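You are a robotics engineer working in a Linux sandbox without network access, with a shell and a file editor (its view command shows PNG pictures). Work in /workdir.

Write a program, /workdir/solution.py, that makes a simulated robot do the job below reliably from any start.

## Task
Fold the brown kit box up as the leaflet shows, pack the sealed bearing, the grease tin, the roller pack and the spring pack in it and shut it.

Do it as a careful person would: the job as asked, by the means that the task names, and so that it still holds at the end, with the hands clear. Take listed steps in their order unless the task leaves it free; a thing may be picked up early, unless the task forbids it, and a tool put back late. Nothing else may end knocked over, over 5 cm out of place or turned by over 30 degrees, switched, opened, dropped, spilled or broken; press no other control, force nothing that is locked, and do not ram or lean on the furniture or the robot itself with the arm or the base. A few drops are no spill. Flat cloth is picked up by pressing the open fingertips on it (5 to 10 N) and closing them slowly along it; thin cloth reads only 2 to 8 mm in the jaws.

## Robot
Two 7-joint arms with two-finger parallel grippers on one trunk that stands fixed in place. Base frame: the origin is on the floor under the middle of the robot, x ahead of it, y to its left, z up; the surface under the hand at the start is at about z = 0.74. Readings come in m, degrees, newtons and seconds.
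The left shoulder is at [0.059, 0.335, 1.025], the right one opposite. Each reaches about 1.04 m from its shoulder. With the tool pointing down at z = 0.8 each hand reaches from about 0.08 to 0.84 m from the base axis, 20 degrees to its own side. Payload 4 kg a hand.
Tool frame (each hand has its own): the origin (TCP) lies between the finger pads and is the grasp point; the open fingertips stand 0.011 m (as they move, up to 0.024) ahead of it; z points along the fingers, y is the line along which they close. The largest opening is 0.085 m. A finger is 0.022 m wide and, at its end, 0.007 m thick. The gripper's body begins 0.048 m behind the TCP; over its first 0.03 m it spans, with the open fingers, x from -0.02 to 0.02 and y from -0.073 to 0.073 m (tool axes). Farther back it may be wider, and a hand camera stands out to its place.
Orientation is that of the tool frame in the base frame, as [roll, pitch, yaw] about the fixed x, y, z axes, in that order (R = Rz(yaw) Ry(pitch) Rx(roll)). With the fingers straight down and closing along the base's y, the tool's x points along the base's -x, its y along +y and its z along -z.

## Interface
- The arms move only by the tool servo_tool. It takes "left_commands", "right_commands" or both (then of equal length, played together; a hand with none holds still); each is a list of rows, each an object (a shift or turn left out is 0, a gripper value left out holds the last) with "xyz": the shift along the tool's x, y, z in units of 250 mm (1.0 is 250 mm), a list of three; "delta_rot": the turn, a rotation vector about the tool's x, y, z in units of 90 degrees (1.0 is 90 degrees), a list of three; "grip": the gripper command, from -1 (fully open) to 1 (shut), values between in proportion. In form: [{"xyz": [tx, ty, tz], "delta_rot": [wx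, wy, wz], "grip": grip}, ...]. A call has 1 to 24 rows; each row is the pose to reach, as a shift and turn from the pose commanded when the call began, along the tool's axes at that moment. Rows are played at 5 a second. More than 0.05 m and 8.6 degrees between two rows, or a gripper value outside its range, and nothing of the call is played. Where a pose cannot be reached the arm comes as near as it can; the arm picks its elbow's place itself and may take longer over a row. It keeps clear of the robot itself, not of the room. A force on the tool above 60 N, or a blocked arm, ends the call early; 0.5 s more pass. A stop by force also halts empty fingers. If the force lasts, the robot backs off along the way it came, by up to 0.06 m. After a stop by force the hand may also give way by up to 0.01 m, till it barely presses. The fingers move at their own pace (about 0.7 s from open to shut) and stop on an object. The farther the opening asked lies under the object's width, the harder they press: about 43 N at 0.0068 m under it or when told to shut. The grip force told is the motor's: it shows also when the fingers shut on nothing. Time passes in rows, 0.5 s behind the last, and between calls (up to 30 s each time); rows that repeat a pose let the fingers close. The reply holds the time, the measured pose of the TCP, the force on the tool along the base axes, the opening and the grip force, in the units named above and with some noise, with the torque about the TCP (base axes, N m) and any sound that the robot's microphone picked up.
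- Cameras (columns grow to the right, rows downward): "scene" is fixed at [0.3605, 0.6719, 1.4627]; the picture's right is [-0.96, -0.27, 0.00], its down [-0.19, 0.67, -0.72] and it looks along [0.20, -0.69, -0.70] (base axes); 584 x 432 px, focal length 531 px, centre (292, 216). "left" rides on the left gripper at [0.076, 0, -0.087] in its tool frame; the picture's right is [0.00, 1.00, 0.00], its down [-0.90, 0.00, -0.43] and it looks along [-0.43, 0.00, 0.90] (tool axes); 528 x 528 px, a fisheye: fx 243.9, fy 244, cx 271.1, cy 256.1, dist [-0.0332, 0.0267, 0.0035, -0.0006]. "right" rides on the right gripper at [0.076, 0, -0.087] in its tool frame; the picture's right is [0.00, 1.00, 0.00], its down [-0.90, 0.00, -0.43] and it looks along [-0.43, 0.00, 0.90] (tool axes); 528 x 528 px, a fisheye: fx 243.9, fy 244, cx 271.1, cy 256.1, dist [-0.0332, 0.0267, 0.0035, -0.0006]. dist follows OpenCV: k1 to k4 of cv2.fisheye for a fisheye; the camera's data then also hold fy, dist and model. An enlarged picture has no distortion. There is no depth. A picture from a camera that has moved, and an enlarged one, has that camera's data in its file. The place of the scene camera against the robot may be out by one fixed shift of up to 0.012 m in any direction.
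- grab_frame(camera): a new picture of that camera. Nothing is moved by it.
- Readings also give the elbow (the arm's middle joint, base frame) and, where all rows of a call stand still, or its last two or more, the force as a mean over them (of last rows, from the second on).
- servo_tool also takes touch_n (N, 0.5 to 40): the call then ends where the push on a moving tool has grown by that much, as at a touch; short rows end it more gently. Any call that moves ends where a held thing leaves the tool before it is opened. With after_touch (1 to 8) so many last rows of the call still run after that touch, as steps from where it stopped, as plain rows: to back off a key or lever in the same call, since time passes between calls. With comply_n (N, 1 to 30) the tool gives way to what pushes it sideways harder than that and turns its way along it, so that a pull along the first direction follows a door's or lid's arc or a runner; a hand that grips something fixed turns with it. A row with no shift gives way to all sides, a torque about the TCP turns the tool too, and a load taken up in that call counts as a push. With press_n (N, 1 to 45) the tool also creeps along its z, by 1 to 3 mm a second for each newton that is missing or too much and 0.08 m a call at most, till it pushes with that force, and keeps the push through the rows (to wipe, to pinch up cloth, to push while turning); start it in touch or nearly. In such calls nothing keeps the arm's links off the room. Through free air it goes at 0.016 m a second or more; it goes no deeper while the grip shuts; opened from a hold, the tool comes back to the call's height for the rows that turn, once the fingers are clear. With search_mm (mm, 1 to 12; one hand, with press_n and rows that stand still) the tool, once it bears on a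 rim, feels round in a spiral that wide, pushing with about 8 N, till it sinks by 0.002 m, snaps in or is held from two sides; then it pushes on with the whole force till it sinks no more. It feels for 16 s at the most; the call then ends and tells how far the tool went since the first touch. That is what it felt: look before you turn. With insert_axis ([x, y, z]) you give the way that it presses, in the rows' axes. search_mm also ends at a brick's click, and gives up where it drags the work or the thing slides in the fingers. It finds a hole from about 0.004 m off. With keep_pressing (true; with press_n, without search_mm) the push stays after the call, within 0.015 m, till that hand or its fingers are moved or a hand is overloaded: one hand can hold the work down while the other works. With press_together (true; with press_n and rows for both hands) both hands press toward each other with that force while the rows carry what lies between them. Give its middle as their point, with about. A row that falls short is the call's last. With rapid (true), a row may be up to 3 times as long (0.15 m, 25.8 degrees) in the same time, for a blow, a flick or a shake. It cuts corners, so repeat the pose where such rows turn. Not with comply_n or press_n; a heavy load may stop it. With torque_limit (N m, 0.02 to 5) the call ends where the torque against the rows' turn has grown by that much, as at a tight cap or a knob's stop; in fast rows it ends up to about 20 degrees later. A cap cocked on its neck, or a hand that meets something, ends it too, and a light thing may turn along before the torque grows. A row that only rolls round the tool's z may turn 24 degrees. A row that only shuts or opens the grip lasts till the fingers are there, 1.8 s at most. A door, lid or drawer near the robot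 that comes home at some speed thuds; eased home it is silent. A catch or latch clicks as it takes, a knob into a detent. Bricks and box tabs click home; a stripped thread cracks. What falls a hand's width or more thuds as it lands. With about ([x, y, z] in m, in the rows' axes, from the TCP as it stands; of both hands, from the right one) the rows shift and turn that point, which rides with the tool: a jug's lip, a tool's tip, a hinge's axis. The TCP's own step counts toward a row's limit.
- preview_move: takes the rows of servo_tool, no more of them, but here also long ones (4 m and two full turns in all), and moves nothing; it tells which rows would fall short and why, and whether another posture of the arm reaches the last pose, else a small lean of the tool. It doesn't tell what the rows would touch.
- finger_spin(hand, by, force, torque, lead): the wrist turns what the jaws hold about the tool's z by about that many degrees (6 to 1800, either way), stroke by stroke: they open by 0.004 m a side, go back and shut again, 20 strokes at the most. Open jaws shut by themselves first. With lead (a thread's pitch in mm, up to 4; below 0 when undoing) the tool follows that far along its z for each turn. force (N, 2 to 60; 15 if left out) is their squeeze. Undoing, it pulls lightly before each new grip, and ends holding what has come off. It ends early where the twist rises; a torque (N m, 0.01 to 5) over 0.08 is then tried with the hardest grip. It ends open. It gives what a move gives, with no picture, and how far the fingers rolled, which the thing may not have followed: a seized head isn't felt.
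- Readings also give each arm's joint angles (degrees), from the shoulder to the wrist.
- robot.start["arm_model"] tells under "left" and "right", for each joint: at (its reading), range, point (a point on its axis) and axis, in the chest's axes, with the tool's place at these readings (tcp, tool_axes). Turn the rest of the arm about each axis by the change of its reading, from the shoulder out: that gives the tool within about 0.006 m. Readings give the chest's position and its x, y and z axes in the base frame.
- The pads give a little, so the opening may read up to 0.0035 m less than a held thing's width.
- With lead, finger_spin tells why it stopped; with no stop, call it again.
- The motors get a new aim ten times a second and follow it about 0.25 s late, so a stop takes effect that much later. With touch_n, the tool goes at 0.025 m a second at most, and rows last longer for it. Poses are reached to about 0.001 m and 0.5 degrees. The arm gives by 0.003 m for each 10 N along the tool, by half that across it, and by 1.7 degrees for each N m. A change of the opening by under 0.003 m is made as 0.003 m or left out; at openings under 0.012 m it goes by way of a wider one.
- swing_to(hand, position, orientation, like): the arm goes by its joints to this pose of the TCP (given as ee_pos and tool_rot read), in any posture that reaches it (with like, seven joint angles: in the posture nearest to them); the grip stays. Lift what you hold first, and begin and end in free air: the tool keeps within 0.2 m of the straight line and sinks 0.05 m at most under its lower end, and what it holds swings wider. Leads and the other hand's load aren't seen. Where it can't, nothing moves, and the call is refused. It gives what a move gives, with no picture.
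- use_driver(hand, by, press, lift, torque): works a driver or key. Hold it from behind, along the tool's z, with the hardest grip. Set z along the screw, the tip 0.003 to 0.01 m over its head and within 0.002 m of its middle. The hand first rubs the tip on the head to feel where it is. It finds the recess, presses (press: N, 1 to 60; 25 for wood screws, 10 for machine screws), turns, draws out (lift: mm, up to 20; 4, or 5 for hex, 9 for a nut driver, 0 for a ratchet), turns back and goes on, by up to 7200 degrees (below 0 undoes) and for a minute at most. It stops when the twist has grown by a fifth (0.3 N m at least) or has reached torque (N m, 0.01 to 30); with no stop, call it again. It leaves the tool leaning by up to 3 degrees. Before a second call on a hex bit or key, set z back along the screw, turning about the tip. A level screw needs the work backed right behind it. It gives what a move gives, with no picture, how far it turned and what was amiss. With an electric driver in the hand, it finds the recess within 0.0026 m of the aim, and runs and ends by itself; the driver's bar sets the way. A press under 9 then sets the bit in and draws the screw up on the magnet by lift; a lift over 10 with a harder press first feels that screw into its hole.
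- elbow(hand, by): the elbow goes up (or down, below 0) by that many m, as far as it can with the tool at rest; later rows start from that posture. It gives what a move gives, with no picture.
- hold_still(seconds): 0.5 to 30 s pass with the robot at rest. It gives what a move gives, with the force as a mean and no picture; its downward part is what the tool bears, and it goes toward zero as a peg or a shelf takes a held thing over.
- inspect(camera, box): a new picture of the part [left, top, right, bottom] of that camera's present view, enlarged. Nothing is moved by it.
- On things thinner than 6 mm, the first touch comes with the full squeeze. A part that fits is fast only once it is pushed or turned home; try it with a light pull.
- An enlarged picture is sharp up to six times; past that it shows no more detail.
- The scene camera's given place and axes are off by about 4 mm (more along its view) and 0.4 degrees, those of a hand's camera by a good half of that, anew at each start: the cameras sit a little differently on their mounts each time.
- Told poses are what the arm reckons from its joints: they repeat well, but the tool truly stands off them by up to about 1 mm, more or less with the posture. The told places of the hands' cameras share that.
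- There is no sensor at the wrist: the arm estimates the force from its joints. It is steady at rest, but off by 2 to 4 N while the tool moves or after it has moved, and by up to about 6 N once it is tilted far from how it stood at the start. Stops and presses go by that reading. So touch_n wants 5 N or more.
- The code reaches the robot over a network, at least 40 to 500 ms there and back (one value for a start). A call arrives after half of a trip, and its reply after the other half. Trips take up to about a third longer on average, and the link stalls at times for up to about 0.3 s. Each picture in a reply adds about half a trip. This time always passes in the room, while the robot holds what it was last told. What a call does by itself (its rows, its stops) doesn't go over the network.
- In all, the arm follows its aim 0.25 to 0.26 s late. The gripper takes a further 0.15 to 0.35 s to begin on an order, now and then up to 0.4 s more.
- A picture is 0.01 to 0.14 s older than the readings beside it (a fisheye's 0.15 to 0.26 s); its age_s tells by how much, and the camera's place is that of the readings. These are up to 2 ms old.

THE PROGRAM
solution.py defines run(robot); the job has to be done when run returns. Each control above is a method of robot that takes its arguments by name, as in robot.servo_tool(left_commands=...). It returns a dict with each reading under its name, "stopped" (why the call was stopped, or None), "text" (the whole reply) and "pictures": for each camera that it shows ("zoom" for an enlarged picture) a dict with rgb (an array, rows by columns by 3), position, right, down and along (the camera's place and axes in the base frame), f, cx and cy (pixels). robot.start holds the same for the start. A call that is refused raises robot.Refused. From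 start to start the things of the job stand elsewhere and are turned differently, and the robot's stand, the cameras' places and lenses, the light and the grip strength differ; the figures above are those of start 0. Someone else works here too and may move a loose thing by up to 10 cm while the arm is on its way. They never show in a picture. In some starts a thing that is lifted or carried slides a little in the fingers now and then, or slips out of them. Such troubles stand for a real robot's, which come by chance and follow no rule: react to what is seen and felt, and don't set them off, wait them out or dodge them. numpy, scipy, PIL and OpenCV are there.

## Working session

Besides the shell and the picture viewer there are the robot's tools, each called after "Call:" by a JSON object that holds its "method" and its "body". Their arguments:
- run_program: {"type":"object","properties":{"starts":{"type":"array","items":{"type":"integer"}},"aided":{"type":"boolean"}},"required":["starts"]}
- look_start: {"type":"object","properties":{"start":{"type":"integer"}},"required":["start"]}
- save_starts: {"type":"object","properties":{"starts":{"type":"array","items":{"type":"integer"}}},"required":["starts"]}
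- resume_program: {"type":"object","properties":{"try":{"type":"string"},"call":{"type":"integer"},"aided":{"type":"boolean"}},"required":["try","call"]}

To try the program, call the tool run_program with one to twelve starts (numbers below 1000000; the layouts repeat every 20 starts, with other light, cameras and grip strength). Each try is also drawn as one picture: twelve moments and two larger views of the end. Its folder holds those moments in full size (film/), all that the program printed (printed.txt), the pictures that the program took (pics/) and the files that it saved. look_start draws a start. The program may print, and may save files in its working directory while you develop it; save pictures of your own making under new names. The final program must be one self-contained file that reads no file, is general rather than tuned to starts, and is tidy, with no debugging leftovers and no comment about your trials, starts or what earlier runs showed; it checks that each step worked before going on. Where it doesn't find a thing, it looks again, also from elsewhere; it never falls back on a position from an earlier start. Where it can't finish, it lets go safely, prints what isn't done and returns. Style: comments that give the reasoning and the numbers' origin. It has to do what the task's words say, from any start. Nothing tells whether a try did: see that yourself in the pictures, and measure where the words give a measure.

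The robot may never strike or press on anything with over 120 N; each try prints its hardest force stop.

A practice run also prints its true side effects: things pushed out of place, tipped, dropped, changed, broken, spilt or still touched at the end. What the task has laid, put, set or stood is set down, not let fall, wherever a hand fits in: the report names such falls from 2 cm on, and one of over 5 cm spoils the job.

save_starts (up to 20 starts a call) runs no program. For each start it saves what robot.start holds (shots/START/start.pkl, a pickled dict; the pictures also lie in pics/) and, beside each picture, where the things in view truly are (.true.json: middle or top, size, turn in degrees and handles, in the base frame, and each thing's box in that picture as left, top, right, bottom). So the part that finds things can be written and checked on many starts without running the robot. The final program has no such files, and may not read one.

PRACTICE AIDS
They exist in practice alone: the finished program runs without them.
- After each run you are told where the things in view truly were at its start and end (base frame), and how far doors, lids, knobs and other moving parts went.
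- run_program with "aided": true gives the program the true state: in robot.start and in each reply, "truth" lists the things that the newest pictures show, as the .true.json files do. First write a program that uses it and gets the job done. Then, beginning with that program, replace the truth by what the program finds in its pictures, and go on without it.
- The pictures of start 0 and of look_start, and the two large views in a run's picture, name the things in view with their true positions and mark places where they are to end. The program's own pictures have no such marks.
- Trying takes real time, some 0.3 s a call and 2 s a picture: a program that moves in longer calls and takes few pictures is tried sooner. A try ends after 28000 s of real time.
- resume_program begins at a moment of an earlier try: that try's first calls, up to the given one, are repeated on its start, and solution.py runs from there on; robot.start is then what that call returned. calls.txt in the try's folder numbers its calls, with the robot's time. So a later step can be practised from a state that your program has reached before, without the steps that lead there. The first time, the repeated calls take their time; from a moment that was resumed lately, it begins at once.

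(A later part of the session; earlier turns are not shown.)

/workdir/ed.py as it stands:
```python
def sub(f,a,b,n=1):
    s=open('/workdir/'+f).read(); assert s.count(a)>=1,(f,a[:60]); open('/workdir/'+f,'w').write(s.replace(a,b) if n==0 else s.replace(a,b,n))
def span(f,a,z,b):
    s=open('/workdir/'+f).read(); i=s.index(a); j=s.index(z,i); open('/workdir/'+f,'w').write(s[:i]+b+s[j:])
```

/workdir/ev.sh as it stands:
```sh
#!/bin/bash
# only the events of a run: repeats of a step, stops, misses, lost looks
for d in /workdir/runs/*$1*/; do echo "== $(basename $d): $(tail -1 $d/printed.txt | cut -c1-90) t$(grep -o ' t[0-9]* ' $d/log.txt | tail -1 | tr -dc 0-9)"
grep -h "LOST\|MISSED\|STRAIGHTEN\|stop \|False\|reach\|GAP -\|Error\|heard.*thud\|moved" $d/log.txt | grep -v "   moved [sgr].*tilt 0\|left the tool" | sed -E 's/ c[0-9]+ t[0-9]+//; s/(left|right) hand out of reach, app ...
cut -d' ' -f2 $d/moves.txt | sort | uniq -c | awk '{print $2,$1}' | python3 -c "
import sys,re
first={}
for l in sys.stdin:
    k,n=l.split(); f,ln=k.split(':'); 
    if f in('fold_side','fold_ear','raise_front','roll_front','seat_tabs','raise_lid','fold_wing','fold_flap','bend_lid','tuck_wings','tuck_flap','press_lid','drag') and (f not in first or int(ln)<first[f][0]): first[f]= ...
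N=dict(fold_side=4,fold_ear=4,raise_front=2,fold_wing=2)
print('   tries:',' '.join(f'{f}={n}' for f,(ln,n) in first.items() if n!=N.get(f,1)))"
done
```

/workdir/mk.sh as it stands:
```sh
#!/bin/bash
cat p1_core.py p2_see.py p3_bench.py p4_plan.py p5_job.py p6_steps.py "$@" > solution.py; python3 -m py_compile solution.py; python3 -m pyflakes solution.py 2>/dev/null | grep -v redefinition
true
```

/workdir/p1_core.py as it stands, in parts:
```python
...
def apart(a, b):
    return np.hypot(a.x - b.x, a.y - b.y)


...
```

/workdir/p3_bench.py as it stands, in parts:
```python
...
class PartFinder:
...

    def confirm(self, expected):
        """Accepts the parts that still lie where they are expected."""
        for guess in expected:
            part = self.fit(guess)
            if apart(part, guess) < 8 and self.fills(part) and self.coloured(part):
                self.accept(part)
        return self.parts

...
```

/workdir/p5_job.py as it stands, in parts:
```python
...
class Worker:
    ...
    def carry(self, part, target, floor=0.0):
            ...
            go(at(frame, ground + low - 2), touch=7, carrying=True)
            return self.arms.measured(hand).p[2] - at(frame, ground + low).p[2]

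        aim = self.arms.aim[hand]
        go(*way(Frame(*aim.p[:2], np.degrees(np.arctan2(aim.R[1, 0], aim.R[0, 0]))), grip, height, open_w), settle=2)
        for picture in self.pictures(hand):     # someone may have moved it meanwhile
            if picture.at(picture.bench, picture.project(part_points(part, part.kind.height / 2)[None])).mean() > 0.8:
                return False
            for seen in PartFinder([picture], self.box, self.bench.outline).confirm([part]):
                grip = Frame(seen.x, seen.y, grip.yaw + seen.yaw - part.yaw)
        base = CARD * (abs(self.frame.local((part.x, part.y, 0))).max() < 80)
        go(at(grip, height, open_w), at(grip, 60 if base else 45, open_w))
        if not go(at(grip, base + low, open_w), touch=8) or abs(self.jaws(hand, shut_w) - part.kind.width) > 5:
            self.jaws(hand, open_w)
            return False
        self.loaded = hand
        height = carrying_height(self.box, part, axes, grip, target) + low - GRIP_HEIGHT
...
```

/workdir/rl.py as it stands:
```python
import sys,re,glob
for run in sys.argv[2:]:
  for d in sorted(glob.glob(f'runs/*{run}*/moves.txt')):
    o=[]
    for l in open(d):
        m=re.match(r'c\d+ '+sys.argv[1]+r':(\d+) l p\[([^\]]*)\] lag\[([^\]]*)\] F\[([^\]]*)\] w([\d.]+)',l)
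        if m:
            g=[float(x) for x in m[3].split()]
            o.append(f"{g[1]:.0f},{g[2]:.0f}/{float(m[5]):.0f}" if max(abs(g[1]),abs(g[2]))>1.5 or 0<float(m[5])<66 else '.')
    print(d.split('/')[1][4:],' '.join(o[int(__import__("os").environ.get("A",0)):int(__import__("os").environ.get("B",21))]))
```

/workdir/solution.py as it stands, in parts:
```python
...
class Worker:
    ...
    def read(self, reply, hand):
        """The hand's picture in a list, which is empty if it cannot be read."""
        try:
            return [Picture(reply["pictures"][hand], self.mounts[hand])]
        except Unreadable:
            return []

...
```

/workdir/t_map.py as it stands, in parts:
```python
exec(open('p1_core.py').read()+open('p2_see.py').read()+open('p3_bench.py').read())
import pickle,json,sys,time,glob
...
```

```bash
cd /workdir; python3 - <<'E'
from ed import *
f='p3_bench.py'
sub(f,'''    def confirm(self, expected):''','''    def confirm(self, expected, within=8):''')
sub(f,'''apart(part, guess) < 8 and''','''apart(part, guess) < within and''')
sub('p5_job.py','''.confirm([part]):''','''.confirm([part], 16):''')
E
B=22 python3 rl.py roll_front 073_ | cut -c1-190; A=11 B=36 python3 rl.py roll_front 073_start40;  grep -E " (F|I)=" runs/073_start40/log.txt | cut -c1-110; python3 rl.py bend_front 073_ | tr '\n' ';'
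```

```text
start21 . 1,0/65 2,-0/54 1,-0/48 1,0/43 1,-0/39 0,2/34 2,1/27 2,2/19 -1,4/18 -2,5/16 -0,1/36 -0,-0/30 1,-0/58 0,-0/58
start24 
start26 . 1,1/65 1,-0/54 0,1/47 0,0/43 0,1/38 2,1/35 2,1/26 2,2/18 -2,4/18 -2,5/16 -0,1/36 -1,0/30 -0,-0/58 0,-0/58
start30 . 1,0/65 1,-0/55 1,1/47 0,1/43 1,0/38 -1,1/34 -1,1/27 -1,1/20 -3,2/18 -3,4/16 -0,0/37 -0,0/30 -0,-0/58 -0,-0/58
start32 . 1,1/65 1,1/54 1,0/48 1,1/41 0,1/38 1,2/32 1,2/25 0,1/21 -2,2/19 -3,4/17 -2,1/36 -1,0/30 -1,1/58 -1,0/58
start36 . 0,0/65 1,1/54 1,0/47 1,0/43 0,0/38 0,0/34 0,2/27 2,3/18 -2,5/18 -3,7/17 -0,1/36 0,-0/30 0,0/58 0,-0/58
start40 . 1,0/65 1,0/55 1,0/47 1,0/43 0,1/37 -1,0/43 -0,-0/59 -0,-0/58 . 0,0/65 1,0/55 1,-0/48 1,0/43 -0,0/39 1,1/33 0,1/27 1,0/19 -3,1/19 -3,3/17 -0,-0/36 -0,0/30
start43 . 1,0/66 1,1/54 1,-0/47 0,0/43 1,1/37 0,2/33 2,1/24 1,2/19 -2,5/18 -3,6/17 -1,0/37 -0,0/30 -0,0/58 -0,-0/58
start65 . 0,1/65 1,1/54 1,0/48 1,0/43 0,0/39 1,1/34 1,2/27 1,1/21 -1,3/18 -3,4/17 -0,1/37 0,-0/30 0,-0/58 0,-0/58
start68 . 0,1/65 1,1/54 1,1/47 0,1/43 -0,1/38 0,2/32 1,1/26 1,2/18 -2,4/16 -3,5/15 -1,0/36 -0,-0/30 -0,-0/58 0,-0/58
start71 . 0,1/65 1,1/54 0,0/48 0,0/42 -0,0/38 -0,1/34 -0,0/28 -1,0/20 -2,2/18 -3,3/16 -1,-0/37 0,0/30 -0,0/59 0,0/59
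start75 . 0,-0/64 1,-0/54 1,-0/47 0,-0/43 0,0/38 -0,0/34 1,0/26 -0,0/20 -3,2/19 -4,4/18 -0,-1/36 -0,0/30 -1,-0/58 -1,-1/58
start40 1,0/55 1,-0/48 1,0/43 -0,0/39 1,1/33 0,1/27 1,0/19 -3,1/19 -3,3/17 -0,-0/36 -0,0/30 -0,-1/58 0,-0/59
#14 c209 t406 look (530,66,5) err(0.1,0.3,-0.5) F=4/-0 T=0/10 I=7/4 
#15 c228 t440 look (530,66,5) err(0.2,0.2,-0.5) F=50/49 T=16/11 I=-2/5 
#16 c239 t470 look (530,66,5) err(0.5,0.9,-0.5) F=51/49 T=42/50 I=25/15 
#17 c260 t517 look (530,66,5) err(0.5,0.7,-0.5) F=50/49 I=44/36 
#18 c293 t581 look (530,66,5) err(0.1,0.8,0.2) F=91/90 T=80/76 I=100/103 Fs=90/88 Ns=90/88 
#19 c305 t596 look (530,66,5) err(0.5,0.7,0.1) T=90/90 I=90/89 
#24 c377 t744 look (529,64,5) err(0.3,-0.1,-0.3) T=90/86 I=90/93 B=31 L=-1/-0 Nw=48/48 
#26 c407 t797 look (529,64,5) err(0.3,0.8,-0.3) T=90/90 I=90/89 
start21 . . -4,4/0 . . . -6,6/0 .;start24 ;start26 . . -3,5/0 . . . -3,3/0 .;start30 . . -3,4/0 . . . -3,3/0 .;start32 . . -4,5/0 . . . -4,2/0 .;start36 . . -3,5/0 . . . -4,2/0 .;start40 . . -4,5/0 . . . -3,2/0 . . . . .;start43 . . -4,5/0 . . . -4,3/0 .;start65 . . -4,5/0 . . . -4,4/0 .;start68 . . -4,6/0 . . . -4,3/0 .;start71 . . -4,5/0 . . . -4,2/0 .;start75 . . -3,4/0 . . . -5,7/0 .;
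```

```bash
cd /workdir; ./mk.sh dev.py; python3 -c "import ast;ast.parse(open('solution.py').read())"
```

```text
(no output)
```

Call:
{"method": "run_program", "body": {"starts": [24,84,49,37,39,59,22,34], "aided": true}}

```text
start 24: the program ran to its end; ended at 1093 s after 559 calls; force stops 0; side effects: none; picture: runs/077_start24/film.png
truly, at the start (base frame, m): brown kit box middle [0.534, 0.189, 0.741], turned 180.0 degrees; sealed bearing middle [0.307, 0.395, 0.749], turned 117.0 degrees; brown kit box inside top [0.534, 0.188, 0.743], turned 180.0 degrees; grease tin middle [0.489, 0.473, 0.75], turned 3.0 degrees; roller pack middle [0.32, -0.149, 0.751], turned -150.0 degrees; spring pack middle [0.554, -0.24, 0.751], turned -163.0 degrees; brown kit box right lid wing middle [0.437, -0.031, 0.741], turned to 0.0 degrees (shut 90.0, open 0.0); brown kit box right back ear middle [0.428, 0.079, 0.741], turned to 0.0 degrees (shut 90.0, open 0.0); brown kit box inner wall middle [0.535, 0.356, 0.741], turned to 0.0 degrees (shut 90.0, open 0.0); brown kit box wall top middle [0.535, 0.329, 0.741], turned to -0.0 degrees (shut 90.0, open 0.0); brown kit box lid middle [0.533, -0.028, 0.741], turned to 0.0 degrees (shut 90.0, open 0.0); brown kit box front wall middle [0.535, 0.301, 0.741], turned to -0.0 degrees (shut 90.0, open 0.0); brown kit box right front ear middle [0.429, 0.302, 0.741], turned to -0.0 degrees (shut 90.0, open 0.0); brown kit box lid flap middle [0.533, -0.129, 0.741], turned to 0.0 degrees (shut 90.0, open 0.0); brown kit box back wall middle [0.534, 0.078, 0.741], turned to -0.0 degrees (shut 90.0, open 0.0); brown kit box left front ear middle [0.641, 0.301, 0.741], turned to -0.0 degrees (shut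 90.0, open 0.0)
truly, at the end (base frame, m): brown kit box inside top [0.512, 0.127, 0.743], turned 179.0 degrees; brown kit box wall top middle [0.514, 0.212, 0.791], turned to 88.0 degrees (shut 90.0, open 0.0); brown kit box lid flap middle [0.514, 0.205, 0.769], turned to 90.2 degrees (shut 90.0, open 0.0); brown kit box front wall middle [0.514, 0.215, 0.766], turned to 89.4 degrees (shut 90.0, open 0.0); brown kit box inner wall middle [0.514, 0.208, 0.767], turned to 91.2 degrees (shut 90.0, open 0.0); brown kit box lid middle [0.512, 0.124, 0.79], turned to 90.0 degrees (shut 90.0, open 0.0); brown kit box right lid wing middle [0.435, 0.128, 0.771], turned to 87.7 degrees (shut 90.0, open 0.0); brown kit box right side middle [0.431, 0.13, 0.766], turned to 89.2 degrees (shut 90.0, open 0.0); brown kit box back wall middle [0.511, 0.042, 0.766], turned to 90.4 degrees (shut 90.0, open 0.0); brown kit box left lid wing middle [0.59, 0.126, 0.771], turned to 87.7 degrees (shut 90.0, open 0.0); brown kit box left side middle [0.594, 0.127, 0.766], turned to 89.2 degrees (shut 90.0, open 0.0); yellow plug middle [0.319, -0.302, 0.747], turned -90.0 degrees; yellow lead middle [0.472, -0.302, 0.743]; yellow plug middle [0.319, -0.348, 0.747], turned -90.0 degrees; yellow lead middle [0.472, -0.348, 0.743]; box leaflet middle [0.814, 0.03, 0.873], turned -88.0 degrees
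truly, parts that move: brown kit box right lid wing turns from 90 (shut) to 0 (open) degrees: 0 at the start, 0 to 99.9 on the way, 87.7 at the end; brown kit box right back ear turns from 90 (shut) to 0 (open) degrees: 0 at the start, 0 to 171.7 on the way, 94.9 at the end; brown kit box inner wall turns from 90 (shut) to 0 (open) degrees: 0 at the start, 0 to 102.6 on the way, 91.2 at the end; brown kit box wall top turns from 90 (shut) to 0 (open) degrees: -0 at the start, -0 to 98.4 on the way, 88 at the end; brown kit box lid turns from 90 (shut) to 0 (open) degrees: 0 at the start, -1.2 to 90 on the way, 90 at the end; brown kit box front wall turns from 90 (shut) to 0 (open) degrees: -0 at the start, -0 to 98.5 on the way, 89.4 at the end; brown kit box right front ear turns from 90 (shut) to 0 (open) degrees: -0 at the start, -0 to 172 on the way, 89.6 at the end; brown kit box lid flap turns from 90 (shut) to 0 (open) degrees: 0 at the start, -0.3 to 104.2 on the way, 90.2 at the end
The box is folded, packed and shut.

start 84: the program ran to its end; ended at 986 s after 506 calls; force stops 0; side effects: none; picture: runs/077_start84/film.png
truly, at the start (base frame, m): brown kit box middle [0.534, 0.189, 0.741], turned 180.0 degrees; sealed bearing middle [0.307, 0.395, 0.749], turned 117.0 degrees; brown kit box inside top [0.534, 0.188, 0.743], turned 180.0 degrees; grease tin middle [0.489, 0.473, 0.75], turned 3.0 degrees; roller pack middle [0.32, -0.149, 0.751], turned -150.0 degrees; spring pack middle [0.554, -0.24, 0.751], turned -163.0 degrees; brown kit box lid flap middle [0.533, -0.129, 0.741], turned to 0.0 degrees (shut 90.0, open 0.0); brown kit box lid middle [0.533, -0.028, 0.741], turned to 0.0 degrees (shut 90.0, open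 0.0); brown kit box left lid wing middle [0.629, -0.032, 0.741], turned to 0.0 degrees (shut 90.0, open 0.0); brown kit box right lid wing middle [0.437, -0.031, 0.741], turned to 0.0 degrees (shut 90.0, open 0.0); brown kit box back wall middle [0.534, 0.078, 0.741], turned to -0.0 degrees (shut 90.0, open 0.0); brown kit box left back ear middle [0.64, 0.078, 0.741], turned to 0.0 degrees (shut 90.0, open 0.0); yellow lead middle [0.472, -0.302, 0.743]; brown kit box right back ear middle [0.428, 0.079, 0.741], turned to 0.0 degrees (shut 90.0, open 0.0); yellow plug middle [0.625, -0.302, 0.747], turned -90.0 degrees; box leaflet middle [0.814, 0.03, 0.873], turned -88.0 degrees
truly, at the end (base frame, m): brown kit box middle [0.511, 0.133, 0.741], turned 179.0 degrees; brown kit box inside top [0.511, 0.131, 0.743], turned 179.0 degrees; brown kit box wall top middle [0.512, 0.217, 0.791], turned to 87.7 degrees (shut 90.0, open 0.0); brown kit box right front ear middle [0.46, 0.218, 0.766], turned to 89.6 degrees (shut 90.0, open 0.0); brown kit box lid flap middle [0.512, 0.21, 0.769], turned to 90.4 degrees (shut 90.0, open 0.0); brown kit box front wall middle [0.512, 0.22, 0.766], turned to 89.4 degrees (shut 90.0, open 0.0); brown kit box inner wall middle [0.512, 0.213, 0.767], turned to 91.5 degrees (shut 90.0, open 0.0); brown kit box lid middle [0.511, 0.129, 0.79], turned to 89.9 degrees (shut 90.0, open 0.0); brown kit box right lid wing middle [0.433, 0.133, 0.771], turned to 87.7 degrees (shut 90.0, open 0.0); brown kit box right side middle [0.429, 0.135, 0.766], turned to 89.2 degrees (shut 90.0, open 0.0); brown kit box back wall middle [0.509, 0.047, 0.766], turned to 90.7 degrees (shut 90.0, open 0.0); brown kit box left lid wing middle [0.589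, 0.13, 0.771], turned to 87.7 degrees (shut 90.0, open 0.0); brown kit box left side middle [0.593, 0.132, 0.766], turned to 89.3 degrees (shut 90.0, open 0.0); yellow plug middle [0.319, -0.302, 0.747], turned -90.0 degrees; yellow lead middle [0.472, -0.302, 0.743]; yellow plug middle [0.319, -0.348, 0.747], turned -90.0 degrees
truly, parts that move: brown kit box lid flap turns from 90 (shut) to 0 (open) degrees: 0 at the start, -0.6 to 104.1 on the way, 90.4 at the end; brown kit box lid turns from 90 (shut) to 0 (open) degrees: 0 at the start, -1.2 to 89.9 on the way, 89.9 at the end; brown kit box left lid wing turns from 90 (shut) to 0 (open) degrees: 0 at the start, -0.1 to 100.3 on the way, 87.7 at the end; brown kit box right lid wing turns from 90 (shut) to 0 (open) degrees: 0 at the start, 0 to 100 on the way, 87.7 at the end; brown kit box back wall turns from 90 (shut) to 0 (open) degrees: -0 at the start, -0 to 90.7 on the way, 90.7 at the end; brown kit box left back ear turns from 90 (shut) to 0 (open) degrees: 0 at the start, -0.2 to 171.3 on the way, 96.7 at the end; brown kit box right back ear turns from 90 (shut) to 0 (open) degrees: 0 at the start, 0 to 172 on the way, 95.3 at the end; brown kit box right side turns from 90 (shut) to 0 (open) degrees: 0 at the start, 0 to 133.1 on the way, 89.2 at the end
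The box is folded, packed and shut.

start 49: the program ran to its end; ended at 980 s after 501 calls; force stops 0; side effects: none; picture: runs/077_start49/film.png
truly, at the start (base frame, m): brown kit box middle [0.439, 0.063, 0.741], turned 149.0 degrees; sealed bearing middle [0.48, 0.36, 0.749], turned 136.0 degrees; brown kit box inside top [0.438, 0.062, 0.743], turned 149.0 degrees; grease tin middle [0.704, 0.237, 0.75], turned 138.0 degrees; roller pack middle [0.33, -0.337, 0.751], turned -32.0 degrees; spring pack middle [0.518, -0.227, 0.751], turned -83.0 degrees; brown kit box left lid wing middle [0.405, -0.175, 0.741], turned to 0.0 degrees (shut 90.0, open 0.0); box leaflet middle [0.731, -0.091, 0.873], turned -89.0 degrees; brown kit box left back ear middle [0.471, -0.086, 0.741], turned to 0.0 degrees (shut 90.0, open 0.0); brown kit box inner wall middle [0.526, 0.206, 0.741], turned to 0.0 degrees (shut 90.0, open 0.0); brown kit box wall top middle [0.511, 0.182, 0.741], turned to -0.0 degrees (shut 90.0, open 0.0); yellow lead middle [0.472, -0.402, 0.743]; brown kit box front wall middle [0.497, 0.158, 0.741], turned to -0.0 degrees (shut 90.0, open 0.0); yellow plug middle [0.625, -0.402, 0.747], turned -90.0 degrees; brown kit box right front ear middle [0.407, 0.215, 0.741], turned to -0.0 degrees (shut 90.0, open 0.0); brown kit box left side middle [0.529, 0.008, 0.741], turned to -0.0 degrees (shut 90.0, open 0.0)
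truly, at the end (base frame, m): brown kit box inside top [0.436, 0.085, 0.743], turned -173.0 degrees; brown kit box wall top middle [0.426, 0.169, 0.791], turned to 90.2 degrees (shut 90.0, open 0.0); brown kit box right front ear middle [0.374, 0.163, 0.766], turned to 89.6 degrees (shut 90.0, open 0.0); brown kit box lid flap middle [0.427, 0.161, 0.769], turned to 86.6 degrees (shut 90.0, open 0.0); brown kit box front wall middle [0.426, 0.173, 0.766], turned to 89.4 degrees (shut 90.0, open 0.0); brown kit box inner wall middle [0.427, 0.166, 0.766], turned to 89.0 degrees (shut 90.0, open 0.0); brown kit box lid middle [0.437, 0.08, 0.79], turned to 93.1 degrees (shut 90.0, open 0.0); brown kit box right lid wing middle [0.36, 0.073, 0.771], turned to 87.7 degrees (shut 90.0, open 0.0); brown kit box right side middle [0.355, 0.077, 0.766], turned to 89.3 degrees (shut 90.0, open 0.0); brown kit box back wall middle [0.447, -0.001, 0.766], turned to 87.6 degrees (shut 90.0, open 0.0); brown kit box left lid wing middle [0.514, 0.092, 0.771], turned to 87.7 degrees (shut 90.0, open 0.0); brown kit box left side middle [0.517, 0.096, 0.766], turned to 89.3 degrees (shut 90.0, open 0.0); yellow plug middle [0.319, -0.402, 0.747], turned -90.0 degrees; yellow lead middle [0.472, -0.402, 0.743]; box leaflet middle [0.731, -0.091, 0.873], turned -89.0 degrees; yellow plug middle [0.319, -0.448, 0.747], turned -90.0 degrees
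truly, parts that move: brown kit box left lid wing turns from 90 (shut) to 0 (open) degrees: 0 at the start, -0.1 to 102.8 on the way, 87.7 at the end; brown kit box left back ear turns from 90 (shut) to 0 (open) degrees: 0 at the start, -0.5 to 170.2 on the way, 89.5 at the end; brown kit box inner wall turns from 90 (shut) to 0 (open) degrees: 0 at the start, 0 to 107.9 on the way, 89 at the end; brown kit box wall top turns from 90 (shut) to 0 (open) degrees: -0 at the start, -0 to 98.5 on the way, 90.2 at the end; brown kit box front wall turns from 90 (shut) to 0 (open) degrees: -0 at the start, -0 to 97.3 on the way, 89.4 at the end; brown kit box right front ear turns from 90 (shut) to 0 (open) degrees: -0 at the start, -0.1 to 169.9 on the way, 89.6 at the end; brown kit box left side turns from 90 (shut) to 0 (open) degrees: -0 at the start, -0 to 134.4 on the way, 89.3 at the end; brown kit box left front ear turns from 90 (shut) to 0 (open) degrees: -0 at the start, -0.5 to 169.6 on the way, 89.6 at the end
The box is folded, packed and shut.

start 37: the program ran to its end; ended at 1133 s after 518 calls; force stops 0; side effects: none; picture: runs/077_start37/film.png
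truly, at the start (base frame, m): brown kit box middle [0.631, -0.03, 0.741], turned -167.0 degrees; sealed bearing middle [0.85, 0.191, 0.749], turned 72.0 degrees; brown kit box inside top [0.631, -0.032, 0.743], turned -167.0 degrees; grease tin middle [0.558, 0.323, 0.75], turned -114.0 degrees; roller pack middle [0.49, -0.393, 0.751], turned -32.0 degrees; spring pack middle [0.686, -0.403, 0.751], turned -96.0 degrees; brown kit box right front ear middle [0.503, 0.056, 0.741], turned to -0.0 degrees (shut 90.0, open 0.0); brown kit box right lid wing middle [0.586, -0.266, 0.741], turned to 0.0 degrees (shut 90.0, open 0.0); brown kit box inner wall middle [0.594, 0.133, 0.741], turned to 0.0 degrees (shut 90.0, open 0.0); brown kit box wall top middle [0.6, 0.106, 0.741], turned to -0.0 degrees (shut 90.0, open 0.0); brown kit box right back ear middle [0.552, -0.161, 0.741], turned to 0.0 degrees (shut 90.0, open 0.0); brown kit box front wall middle [0.606, 0.079, 0.741], turned to -0.0 degrees (shut 90.0, open 0.0); brown kit box right side middle [0.527, -0.053, 0.741], turned to 0.0 degrees (shut 90.0, open 0.0); yellow plug middle [0.469, -0.452, 0.747], turned -90.0 degrees; brown kit box lid middle [0.679, -0.242, 0.741], turned to 0.0 degrees (shut 90.0, open 0.0); brown kit box back wall middle [0.656, -0.138, 0.741], turned to -0.0 degrees (shut 90.0, open 0.0)
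truly, at the end (base frame, m): brown kit box inside top [0.545, 0.027, 0.743], turned 179.0 degrees; brown kit box wall top middle [0.546, 0.112, 0.791], turned to 85.4 degrees (shut 90.0, open 0.0); brown kit box front wall middle [0.546, 0.116, 0.766], turned to 89.4 degrees (shut 90.0, open 0.0); brown kit box lid flap middle [0.545, 0.105, 0.768], turned to 89.5 degrees (shut 90.0, open 0.0); brown kit box inner wall middle [0.545, 0.109, 0.767], turned to 93.7 degrees (shut 90.0, open 0.0); brown kit box lid middle [0.545, 0.024, 0.789], turned to 90.7 degrees (shut 90.0, open 0.0); brown kit box right lid wing middle [0.467, 0.028, 0.77], turned to 87.7 degrees (shut 90.0, open 0.0); brown kit box right side middle [0.463, 0.03, 0.766], turned to 89.2 degrees (shut 90.0, open 0.0); brown kit box back wall middle [0.544, -0.058, 0.766], turned to 90.1 degrees (shut 90.0, open 0.0); brown kit box left lid wing middle [0.622, 0.026, 0.77], turned to 87.7 degrees (shut 90.0, open 0.0); brown kit box left side middle [0.626, 0.028, 0.766], turned to 89.2 degrees (shut 90.0, open 0.0); yellow plug middle [0.469, -0.452, 0.747], turned -90.0 degrees; yellow plug middle [0.469, -0.498, 0.747], turned -90.0 degrees; yellow lead middle [0.622, -0.452, 0.743]
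truly, parts that move: brown kit box right front ear turns from 90 (shut) to 0 (open) degrees: -0 at the start, -0 to 169.1 on the way, 89.6 at the end; brown kit box right lid wing turns from 90 (shut) to 0 (open) degrees: 0 at the start, 0 to 103.2 on the way, 87.7 at the end; brown kit box inner wall turns from 90 (shut) to 0 (open) degrees: 0 at the start, 0 to 110 on the way, 93.7 at the end; brown kit box wall top turns from 90 (shut) to 0 (open) degrees: -0 at the start, -0 to 98.4 on the way, 85.4 at the end; brown kit box right back ear turns from 90 (shut) to 0 (open) degrees: 0 at the start, -0.1 to 171 on the way, 90.9 at the end; brown kit box front wall turns from 90 (shut) to 0 (open) degrees: -0 at the start, -0 to 98.4 on the way, 89.4 at the end; brown kit box right side turns from 90 (shut) to 0 (open) degrees: 0 at the start, 0 to 133.8 on the way, 89.2 at the end; brown kit box lid turns from 90 (shut) to 0 (open) degrees: 0 at the start, -1.3 to 90.7 on the way, 90.7 at the end
The box is folded, packed and shut.

start 39: the program ran to its end; ended at 975 s after 519 calls; force stops 0; side effects: none; picture: runs/077_start39/film.png
truly, at the start (base frame, m): brown kit box middle [0.481, 0.07, 0.741], turned -172.0 degrees; sealed bearing middle [0.338, 0.393, 0.749], turned 10.0 degrees; brown kit box inside top [0.481, 0.069, 0.743], turned -172.0 degrees; grease tin middle [0.441, 0.383, 0.75], turned -137.0 degrees; roller pack middle [0.67, -0.181, 0.751], turned 74.0 degrees; spring pack middle [0.313, -0.018, 0.751], turned -61.0 degrees; brown kit box inner wall middle [0.457, 0.235, 0.741], turned to 0.0 degrees (shut 90.0, open 0.0); brown kit box wall top middle [0.461, 0.208, 0.741], turned to -0.0 degrees (shut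 90.0, open 0.0); brown kit box left front ear middle [0.57, 0.197, 0.741], turned to -0.0 degrees (shut 90.0, open 0.0); brown kit box front wall middle [0.465, 0.18, 0.741], turned to -0.0 degrees (shut 90.0, open 0.0); brown kit box right back ear middle [0.392, -0.055, 0.741], turned to 0.0 degrees (shut 90.0, open 0.0); brown kit box back wall middle [0.497, -0.04, 0.741], turned to -0.0 degrees (shut 90.0, open 0.0); brown kit box right lid wing middle [0.418, -0.162, 0.741], turned to 0.0 degrees (shut 90.0, open 0.0); brown kit box lid middle [0.512, -0.145, 0.741], turned to 0.0 degrees (shut 90.0, open 0.0); brown kit box left lid wing middle [0.608, -0.134, 0.741], turned to 0.0 degrees (shut 90.0, open 0.0); brown kit box right side middle [0.376, 0.055, 0.741], turned to 0.0 degrees (shut 90.0, open 0.0)
truly, at the end (base frame, m): brown kit box inside top [0.479, 0.074, 0.743], turned -172.0 degrees; brown kit box wall top middle [0.467, 0.159, 0.791], turned to 89.0 degrees (shut 90.0, open 0.0); brown kit box right front ear middle [0.415, 0.151, 0.766], turned to 89.6 degrees (shut 90.0, open 0.0); brown kit box front wall middle [0.467, 0.162, 0.766], turned to 89.4 degrees (shut 90.0, open 0.0); brown kit box lid flap middle [0.468, 0.152, 0.768], turned to 89.4 degrees (shut 90.0, open 0.0); brown kit box inner wall middle [0.468, 0.155, 0.766], turned to 90.1 degrees (shut 90.0, open 0.0); brown kit box lid middle [0.48, 0.071, 0.789], turned to 90.8 degrees (shut 90.0, open 0.0); brown kit box right lid wing middle [0.402, 0.063, 0.77], turned to 87.7 degrees (shut 90.0, open 0.0); brown kit box right side middle [0.398, 0.065, 0.766], turned to 89.3 degrees (shut 90.0, open 0.0); brown kit box back wall middle [0.491, -0.01, 0.766], turned to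 89.9 degrees (shut 90.0, open 0.0); brown kit box left lid wing middle [0.556, 0.085, 0.77], turned to 87.7 degrees (shut 90.0, open 0.0); brown kit box left side middle [0.56, 0.088, 0.766], turned to 89.3 degrees (shut 90.0, open 0.0); yellow plug middle [0.319, -0.352, 0.747], turned -90.0 degrees; yellow lead middle [0.472, -0.352, 0.743]; yellow plug middle [0.319, -0.398, 0.747], turned -90.0 degrees; yellow lead middle [0.472, -0.398, 0.743]
truly, parts that move: brown kit box inner wall turns from 90 (shut) to 0 (open) degrees: 0 at the start, 0 to 109.9 on the way, 90.1 at the end; brown kit box wall top turns from 90 (shut) to 0 (open) degrees: -0 at the start, -0 to 98.5 on the way, 89 at the end; brown kit box left front ear turns from 90 (shut) to 0 (open) degrees: -0 at the start, -0 to 169 on the way, 89.6 at the end; brown kit box front wall turns from 90 (shut) to 0 (open) degrees: -0 at the start, -0 to 98.6 on the way, 89.4 at the end; brown kit box right back ear turns from 90 (shut) to 0 (open) degrees: 0 at the start, 0 to 170.1 on the way, 95 at the end; brown kit box back wall turns from 90 (shut) to 0 (open) degrees: -0 at the start, -0 to 90.7 on the way, 89.9 at the end; brown kit box right lid wing turns from 90 (shut) to 0 (open) degrees: 0 at the start, 0 to 100.8 on the way, 87.7 at the end; brown kit box lid turns from 90 (shut) to 0 (open) degrees: 0 at the start, -1.1 to 90.8 on the way, 90.8 at the end
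The box is folded, packed and shut.

start 59: the program ran to its end; ended at 966 s after 493 calls; force stops 0; side effects: none; picture: runs/077_start59/film.png
truly, at the start (base frame, m): brown kit box middle [0.481, 0.07, 0.741], turned -172.0 degrees; sealed bearing middle [0.338, 0.393, 0.749], turned 10.0 degrees; brown kit box inside top [0.481, 0.069, 0.743], turned -172.0 degrees; grease tin middle [0.441, 0.383, 0.75], turned -137.0 degrees; roller pack middle [0.67, -0.181, 0.751], turned 74.0 degrees; spring pack middle [0.313, -0.018, 0.751], turned -61.0 degrees; brown kit box lid middle [0.512, -0.145, 0.741], turned to 0.0 degrees (shut 90.0, open 0.0); brown kit box back wall middle [0.497, -0.04, 0.741], turned to -0.0 degrees (shut 90.0, open 0.0); brown kit box left lid wing middle [0.608, -0.134, 0.741], turned to 0.0 degrees (shut 90.0, open 0.0); brown kit box left back ear middle [0.602, -0.024, 0.741], turned to 0.0 degrees (shut 90.0, open 0.0); brown kit box right lid wing middle [0.418, -0.162, 0.741], turned to 0.0 degrees (shut 90.0, open 0.0); brown kit box right back ear middle [0.392, -0.055, 0.741], turned to 0.0 degrees (shut 90.0, open 0.0); brown kit box lid flap middle [0.527, -0.245, 0.741], turned to 0.0 degrees (shut 90.0, open 0.0); brown kit box inner wall middle [0.457, 0.235, 0.741], turned to 0.0 degrees (shut 90.0, open 0.0); brown kit box wall top middle [0.461, 0.208, 0.741], turned to -0.0 degrees (shut 90.0, open 0.0); brown kit box left side middle [0.586, 0.086, 0.741], turned to 0.0 degrees (shut 90.0, open 0.0)
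truly, at the end (base frame, m): brown kit box inside top [0.481, 0.066, 0.743], turned -172.0 degrees; brown kit box wall top middle [0.47, 0.151, 0.791], turned to 88.8 degrees (shut 90.0, open 0.0); brown kit box lid flap middle [0.471, 0.143, 0.77], turned to 89.9 degrees (shut 90.0, open 0.0); brown kit box right front ear middle [0.418, 0.143, 0.766], turned to 89.6 degrees (shut 90.0, open 0.0); brown kit box front wall middle [0.469, 0.154, 0.766], turned to 89.4 degrees (shut 90.0, open 0.0); brown kit box inner wall middle [0.47, 0.147, 0.766], turned to 90.4 degrees (shut 90.0, open 0.0); brown kit box lid middle [0.481, 0.063, 0.79], turned to 90.2 degrees (shut 90.0, open 0.0); brown kit box right lid wing middle [0.404, 0.056, 0.771], turned to 87.7 degrees (shut 90.0, open 0.0); brown kit box right side middle [0.4, 0.057, 0.766], turned to 89.2 degrees (shut 90.0, open 0.0); brown kit box back wall middle [0.492, -0.018, 0.766], turned to 90.0 degrees (shut 90.0, open 0.0); brown kit box left lid wing middle [0.558, 0.076, 0.771], turned to 87.7 degrees (shut 90.0, open 0.0); brown kit box left side middle [0.562, 0.079, 0.766], turned to 89.2 degrees (shut 90.0, open 0.0); yellow plug middle [0.319, -0.352, 0.747], turned -90.0 degrees; yellow lead middle [0.472, -0.352, 0.743]; yellow plug middle [0.319, -0.398, 0.747], turned -90.0 degrees; yellow lead middle [0.472, -0.398, 0.743]
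truly, parts that move: brown kit box lid turns from 90 (shut) to 0 (open) degrees: 0 at the start, -1.3 to 90.2 on the way, 90.2 at the end; brown kit box back wall turns from 90 (shut) to 0 (open) degrees: -0 at the start, -0 to 90.7 on the way, 90 at the end; brown kit box left lid wing turns from 90 (shut) to 0 (open) degrees: 0 at the start, 0 to 102.2 on the way, 87.7 at the end; brown kit box left back ear turns from 90 (shut) to 0 (open) degrees: 0 at the start, -0.5 to 169.9 on the way, 94.2 at the end; brown kit box right lid wing turns from 90 (shut) to 0 (open) degrees: 0 at the start, 0 to 100.4 on the way, 87.7 at the end; brown kit box right back ear turns from 90 (shut) to 0 (open) degrees: 0 at the start, -0.1 to 171 on the way, 93.6 at the end; brown kit box lid flap turns from 90 (shut) to 0 (open) degrees: 0 at the start, -0.4 to 104.4 on the way, 89.9 at the end; brown kit box inner wall turns from 90 (shut) to 0 (open) degrees: 0 at the start, 0 to 110.5 on the way, 90.4 at the end
The box is folded, packed and shut.

start 22: the program ran to its end; ended at 1009 s after 471 calls; force stops 0; side effects: none; picture: runs/077_start22/film.png
truly, at the start (base frame, m): brown kit box middle [0.442, 0.012, 0.741], turned -171.0 degrees; sealed bearing middle [0.335, 0.273, 0.749], turned 129.0 degrees; brown kit box inside top [0.443, 0.011, 0.743], turned -171.0 degrees; grease tin middle [0.564, 0.254, 0.75], turned -94.0 degrees; roller pack middle [0.705, -0.345, 0.751], turned 140.0 degrees; spring pack middle [0.317, -0.372, 0.751], turned -89.0 degrees; brown kit box lid flap middle [0.492, -0.302, 0.741], turned to 0.0 degrees (shut 90.0, open 0.0); brown kit box lid middle [0.476, -0.202, 0.741], turned to 0.0 degrees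 (shut 90.0, open 0.0); brown kit box right lid wing middle [0.382, -0.221, 0.741], turned to 0.0 degrees (shut 90.0, open 0.0); brown kit box left lid wing middle [0.572, -0.19, 0.741], turned to 0.0 degrees (shut 90.0, open 0.0); brown kit box front wall middle [0.425, 0.122, 0.741], turned to -0.0 degrees (shut 90.0, open 0.0); brown kit box wall top middle [0.421, 0.15, 0.741], turned to -0.0 degrees (shut 90.0, open 0.0); brown kit box inner wall middle [0.416, 0.177, 0.741], turned to 0.0 degrees (shut 90.0, open 0.0); brown kit box left front ear middle [0.529, 0.14, 0.741], turned to -0.0 degrees (shut 90.0, open 0.0); brown kit box back wall middle [0.46, -0.098, 0.741], turned to -0.0 degrees (shut 90.0, open 0.0); yellow lead middle [0.472, -0.452, 0.743]
truly, at the end (base frame, m): brown kit box inside top [0.443, 0.009, 0.743], turned -171.0 degrees; brown kit box wall top middle [0.43, 0.094, 0.791], turned to 89.1 degrees (shut 90.0, open 0.0); brown kit box lid flap middle [0.431, 0.086, 0.769], turned to 88.1 degrees (shut 90.0, open 0.0); brown kit box front wall middle [0.43, 0.097, 0.766], turned to 89.4 degrees (shut 90.0, open 0.0); brown kit box inner wall middle [0.431, 0.09, 0.766], turned to 90.0 degrees (shut 90.0, open 0.0); brown kit box lid middle [0.444, 0.005, 0.79], turned to 91.8 degrees (shut 90.0, open 0.0); brown kit box right lid wing middle [0.366, -0.004, 0.771], turned to 87.7 degrees (shut 90.0, open 0.0); brown kit box right side middle [0.362, -0.001, 0.766], turned to 89.2 degrees (shut 90.0, open 0.0); brown kit box back wall middle [0.456, -0.075, 0.766], turned to 88.7 degrees (shut 90.0, open 0.0); brown kit box left lid wing middle [0.52, 0.02, 0.771], turned to 87.7 degrees (shut 90.0, open 0.0); brown kit box left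 side middle [0.524, 0.023, 0.766], turned to 89.2 degrees (shut 90.0, open 0.0); brown kit box left back ear middle [0.509, -0.062, 0.766], turned to 92.6 degrees (shut 90.0, open 0.0); yellow plug middle [0.319, -0.452, 0.747], turned -90.0 degrees; yellow lead middle [0.472, -0.452, 0.743]; yellow plug middle [0.319, -0.498, 0.747], turned -90.0 degrees; box leaflet middle [0.782, 0.012, 0.873], turned -82.0 degrees
truly, parts that move: brown kit box lid flap turns from 90 (shut) to 0 (open) degrees: 0 at the start, -0.7 to 104.1 on the way, 88.1 at the end; brown kit box lid turns from 90 (shut) to 0 (open) degrees: 0 at the start, -1.3 to 91.8 on the way, 91.8 at the end; brown kit box right lid wing turns from 90 (shut) to 0 (open) degrees: 0 at the start, -0.1 to 101.9 on the way, 87.7 at the end; brown kit box left lid wing turns from 90 (shut) to 0 (open) degrees: 0 at the start, 0 to 99.4 on the way, 87.7 at the end; brown kit box front wall turns from 90 (shut) to 0 (open) degrees: -0 at the start, -0 to 97.3 on the way, 89.4 at the end; brown kit box wall top turns from 90 (shut) to 0 (open) degrees: -0 at the start, -0 to 97.8 on the way, 89.1 at the end; brown kit box inner wall turns from 90 (shut) to 0 (open) degrees: 0 at the start, 0 to 105.3 on the way, 90 at the end; brown kit box left front ear turns from 90 (shut) to 0 (open) degrees: -0 at the start, -0 to 169.4 on the way, 89.6 at the end
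The box is folded, packed and shut.

start 34: the program ran to its end; ended at 994 s after 518 calls; force stops 0; side effects: none; picture: runs/077_start34/film.png
truly, at the start (base frame, m): brown kit box middle [0.576, -0.012, 0.741], turned 176.0 degrees; sealed bearing middle [0.682, 0.298, 0.749], turned -146.0 degrees; brown kit box inside top [0.576, -0.014, 0.743], turned 176.0 degrees; grease tin middle [0.448, 0.281, 0.75], turned -159.0 degrees; roller pack middle [0.449, -0.339, 0.751], turned -174.0 degrees; spring pack middle [0.406, -0.148, 0.751], turned -122.0 degrees; brown kit box right lid wing middle [0.466, -0.226, 0.741], turned to 0.0 degrees (shut 90.0, open 0.0); brown kit box lid middle [0.562, -0.229, 0.741], turned to 0.0 degrees (shut 90.0, open 0.0); brown kit box lid flap middle [0.556, -0.33, 0.741], turned to 0.0 degrees (shut 90.0, open 0.0); brown kit box right back ear middle [0.464, -0.116, 0.741], turned to 0.0 degrees (shut 90.0, open 0.0); brown kit box back wall middle [0.569, -0.123, 0.741], turned to -0.0 degrees (shut 90.0, open 0.0); brown kit box inner wall middle [0.587, 0.154, 0.741], turned to 0.0 degrees (shut 90.0, open 0.0); brown kit box right front ear middle [0.478, 0.107, 0.741], turned to -0.0 degrees (shut 90.0, open 0.0); brown kit box wall top middle [0.585, 0.127, 0.741], turned to -0.0 degrees (shut 90.0, open 0.0); brown kit box left lid wing middle [0.658, -0.238, 0.741], turned to 0.0 degrees (shut 90.0, open 0.0); brown kit box front wall middle [0.584, 0.099, 0.741], turned to -0.0 degrees (shut 90.0, open 0.0)
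truly, at the end (base frame, m): brown kit box inside top [0.542, -0.004, 0.743], turned -173.0 degrees; brown kit box wall top middle [0.532, 0.081, 0.791], turned to 87.1 degrees (shut 90.0, open 0.0); brown kit box right front ear middle [0.48, 0.074, 0.766], turned to 89.6 degrees (shut 90.0, open 0.0); brown kit box lid flap middle [0.533, 0.074, 0.769], turned to 89.9 degrees (shut 90.0, open 0.0); brown kit box front wall middle [0.532, 0.084, 0.766], turned to 89.4 degrees (shut 90.0, open 0.0); brown kit box inner wall middle [0.532, 0.077, 0.767], turned to 92.0 degrees (shut 90.0, open 0.0); brown kit box lid middle [0.543, -0.007, 0.79], turned to 90.4 degrees (shut 90.0, open 0.0); brown kit box right lid wing middle [0.465, -0.013, 0.771], turned to 87.7 degrees (shut 90.0, open 0.0); brown kit box right side middle [0.461, -0.012, 0.766], turned to 89.3 degrees (shut 90.0, open 0.0); brown kit box back wall middle [0.553, -0.088, 0.766], turned to 90.3 degrees (shut 90.0, open 0.0); brown kit box left lid wing middle [0.62, 0.006, 0.771], turned to 87.7 degrees (shut 90.0, open 0.0); brown kit box left side middle [0.623, 0.008, 0.766], turned to 89.3 degrees (shut 90.0, open 0.0); yellow plug middle [0.419, -0.402, 0.747], turned -90.0 degrees; yellow lead middle [0.572, -0.402, 0.743]; yellow plug middle [0.419, -0.448, 0.747], turned -90.0 degrees; yellow lead middle [0.572, -0.448, 0.743]
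truly, parts that move: brown kit box right lid wing turns from 90 (shut) to 0 (open) degrees: 0 at the start, 0 to 101.5 on the way, 87.7 at the end; brown kit box lid turns from 90 (shut) to 0 (open) degrees: 0 at the start, -1.2 to 90.4 on the way, 90.4 at the end; brown kit box lid flap turns from 90 (shut) to 0 (open) degrees: 0 at the start, -0.5 to 105.4 on the way, 89.9 at the end; brown kit box right back ear turns from 90 (shut) to 0 (open) degrees: 0 at the start, -0.1 to 170.4 on the way, 95.2 at the end; brown kit box back wall turns from 90 (shut) to 0 (open) degrees: -0 at the start, -0.2 to 90.7 on the way, 90.3 at the end; brown kit box inner wall turns from 90 (shut) to 0 (open) degrees: 0 at the start, 0 to 104.5 on the way, 92 at the end; brown kit box right front ear turns from 90 (shut) to 0 (open) degrees: -0 at the start, -0 to 172 on the way, 89.6 at the end; brown kit box wall top turns from 90 (shut) to 0 (open) degrees: -0 at the start, -0 to 98.7 on the way, 87.1 at the end
The box is folded, packed and shut.
```

```bash
cd /workdir; mkdir -p old/v077; cp p?_*.py old/v077/; ./ev.sh 077_ 110 5 | grep -v "moved brown kit box"; for d in runs/07[37]_*; do echo -n "$(basename $d | cut -c5-):$(grep -c click $d/log.txt) "; done; echo; grep -h "left the tool\|left the" runs/0[67]*/log.txt | cut -c1-140 | head
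```

```text
== 077_start22: The box is folded, packed and shut. t1007
   tries: seat_tabs=2
== 077_start24: The box is folded, packed and shut. t1092
   carry r [490. 472.   0.] -> [547. 151.  -1.] False
   tries: drag=2 fold_side=5 seat_tabs=2
== 077_start34: The box is folded, packed and shut. t992
   carry p [ 448. -337.    6.] -> [ 384. -592.    6.] False
   tries: seat_tabs=2
== 077_start37: The box is folded, packed and shut. t1131
   carry r [848. 192.   0.] -> [513.  52.  -1.] False
   tries: seat_tabs=2
== 077_start39: The box is folded, packed and shut. t973
   carry r [338. 392.   0.] -> [443.  94.   8.] False
   tries: fold_side=5 seat_tabs=2
== 077_start49: The box is folded, packed and shut. t979
   tries: seat_tabs=2
== 077_start59: The box is folded, packed and shut. t964
   tries: seat_tabs=2
== 077_start84: The box is folded, packed and shut. t984
   tries: seat_tabs=2
start21:1 start24:0 start26:1 start30:1 start32:1 start36:1 start40:1 start43:1 start65:1 start68:1 start71:1 start75:1 start22:1 start24:1 start34:1 start37:1 start39:1 start49:1 start59:1 start84:1 
   stop carry:1132 stopped in row 5 (left hand): the held thing left the tool; the comman
   stop carry:1132 stopped in row 12 (left hand): the held thing left the tool; the comma
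   stop carry:1152 stopped in row 6 (left hand): the held thing left the tool; the comman
   stop carry:1153 stopped in row 7 (left hand): the held thing left the tool; the comman
   stop carry:1153 stopped in row 6 (left hand): the held thing left the tool; the comman
```

View /workdir/runs/077_start37/film.png

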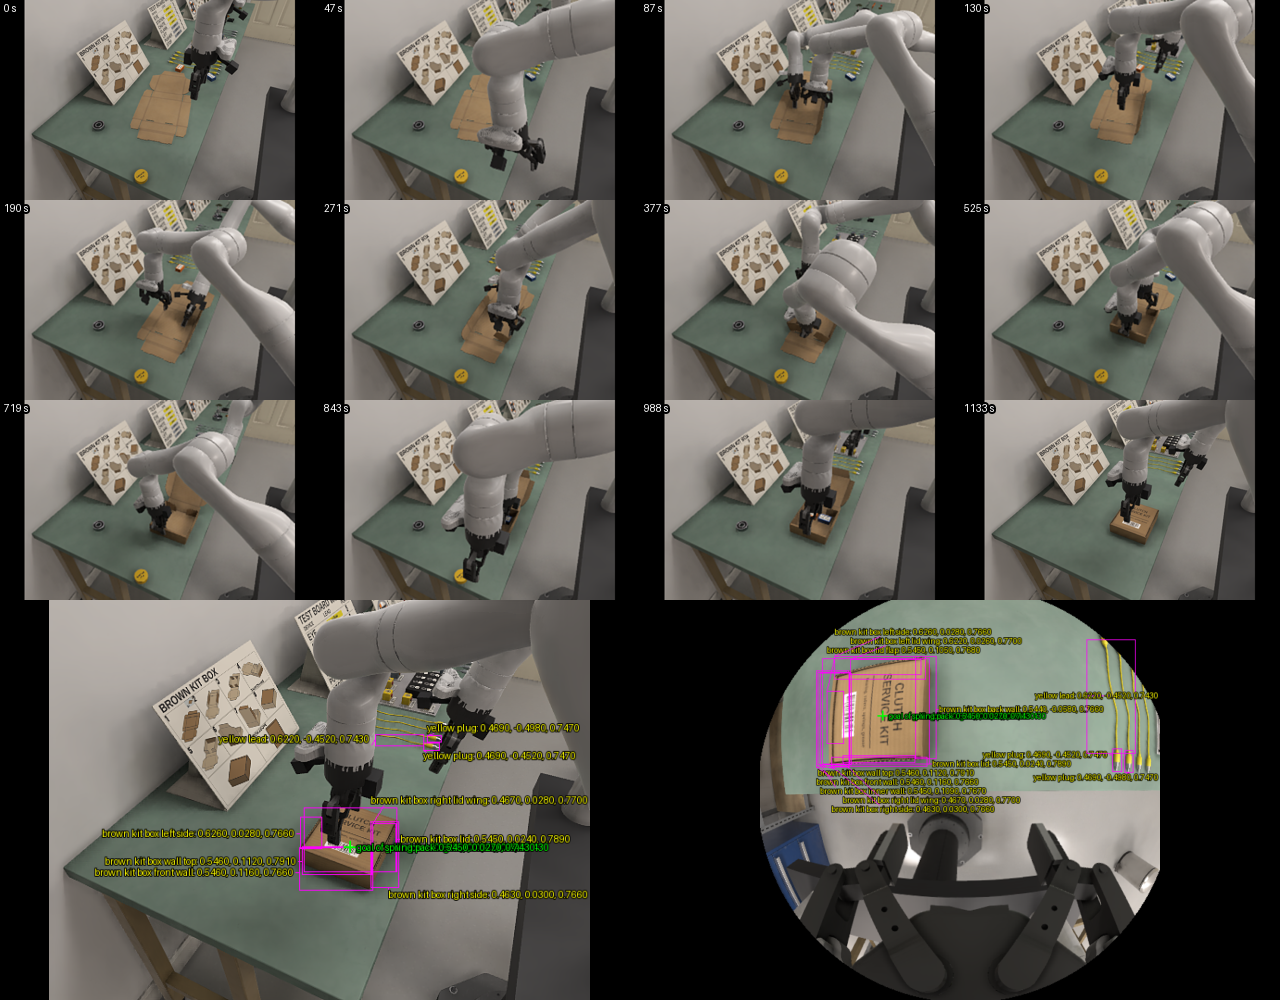

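```bash
cd /workdir; for f in $(grep -l "left the tool" runs/0[67]*/log.txt); do echo $f; grep -A3 "left the tool" $f | grep -v "^#" | cut -c1-105; done; grep -h "moved [sgr].*tilt [1-9]" runs/0[4-7]*/log.txt | head -5
```

```text
runs/072_start54/log.txt
   stop carry:1132 stopped in row 5 (left hand): the held thing left the tool; the comman
   carry r [684. 299.   0.] -> [573.  14.   0.] False
   stop carry:1132 stopped in row 12 (left hand): the held thing left the tool; the comma
    carry:1132 heard: thud
   carry r [684. 298.   0.] -> [573.  13.   0.] False
   moved sealed bearing [0.683, 0.298, 0.749] -> [0.647, 0.196, 0.749] tilt 0
runs/073_start21/log.txt
   stop carry:1152 stopped in row 6 (left hand): the held thing left the tool; the comman
   carry r [491. 237.   0.] -> [464. 264.   0.] False
   moved sealed bearing [0.492, 0.238, 0.749] -> [0.491, 0.25, 0.749] tilt 0
runs/077_start24/log.txt
   stop carry:1153 stopped in row 7 (left hand): the held thing left the tool; the comman
   carry r [490. 472.   0.] -> [547. 151.  -1.] False
   moved grease tin [0.489, 0.473, 0.75] -> [0.495, 0.433, 0.75] tilt 0
runs/077_start37/log.txt
   stop carry:1153 stopped in row 6 (left hand): the held thing left the tool; the comman
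   carry r [848. 192.   0.] -> [513.  52.  -1.] False
   moved sealed bearing [0.85, 0.191, 0.749] -> [0.835, 0.186, 0.749] tilt 0
```

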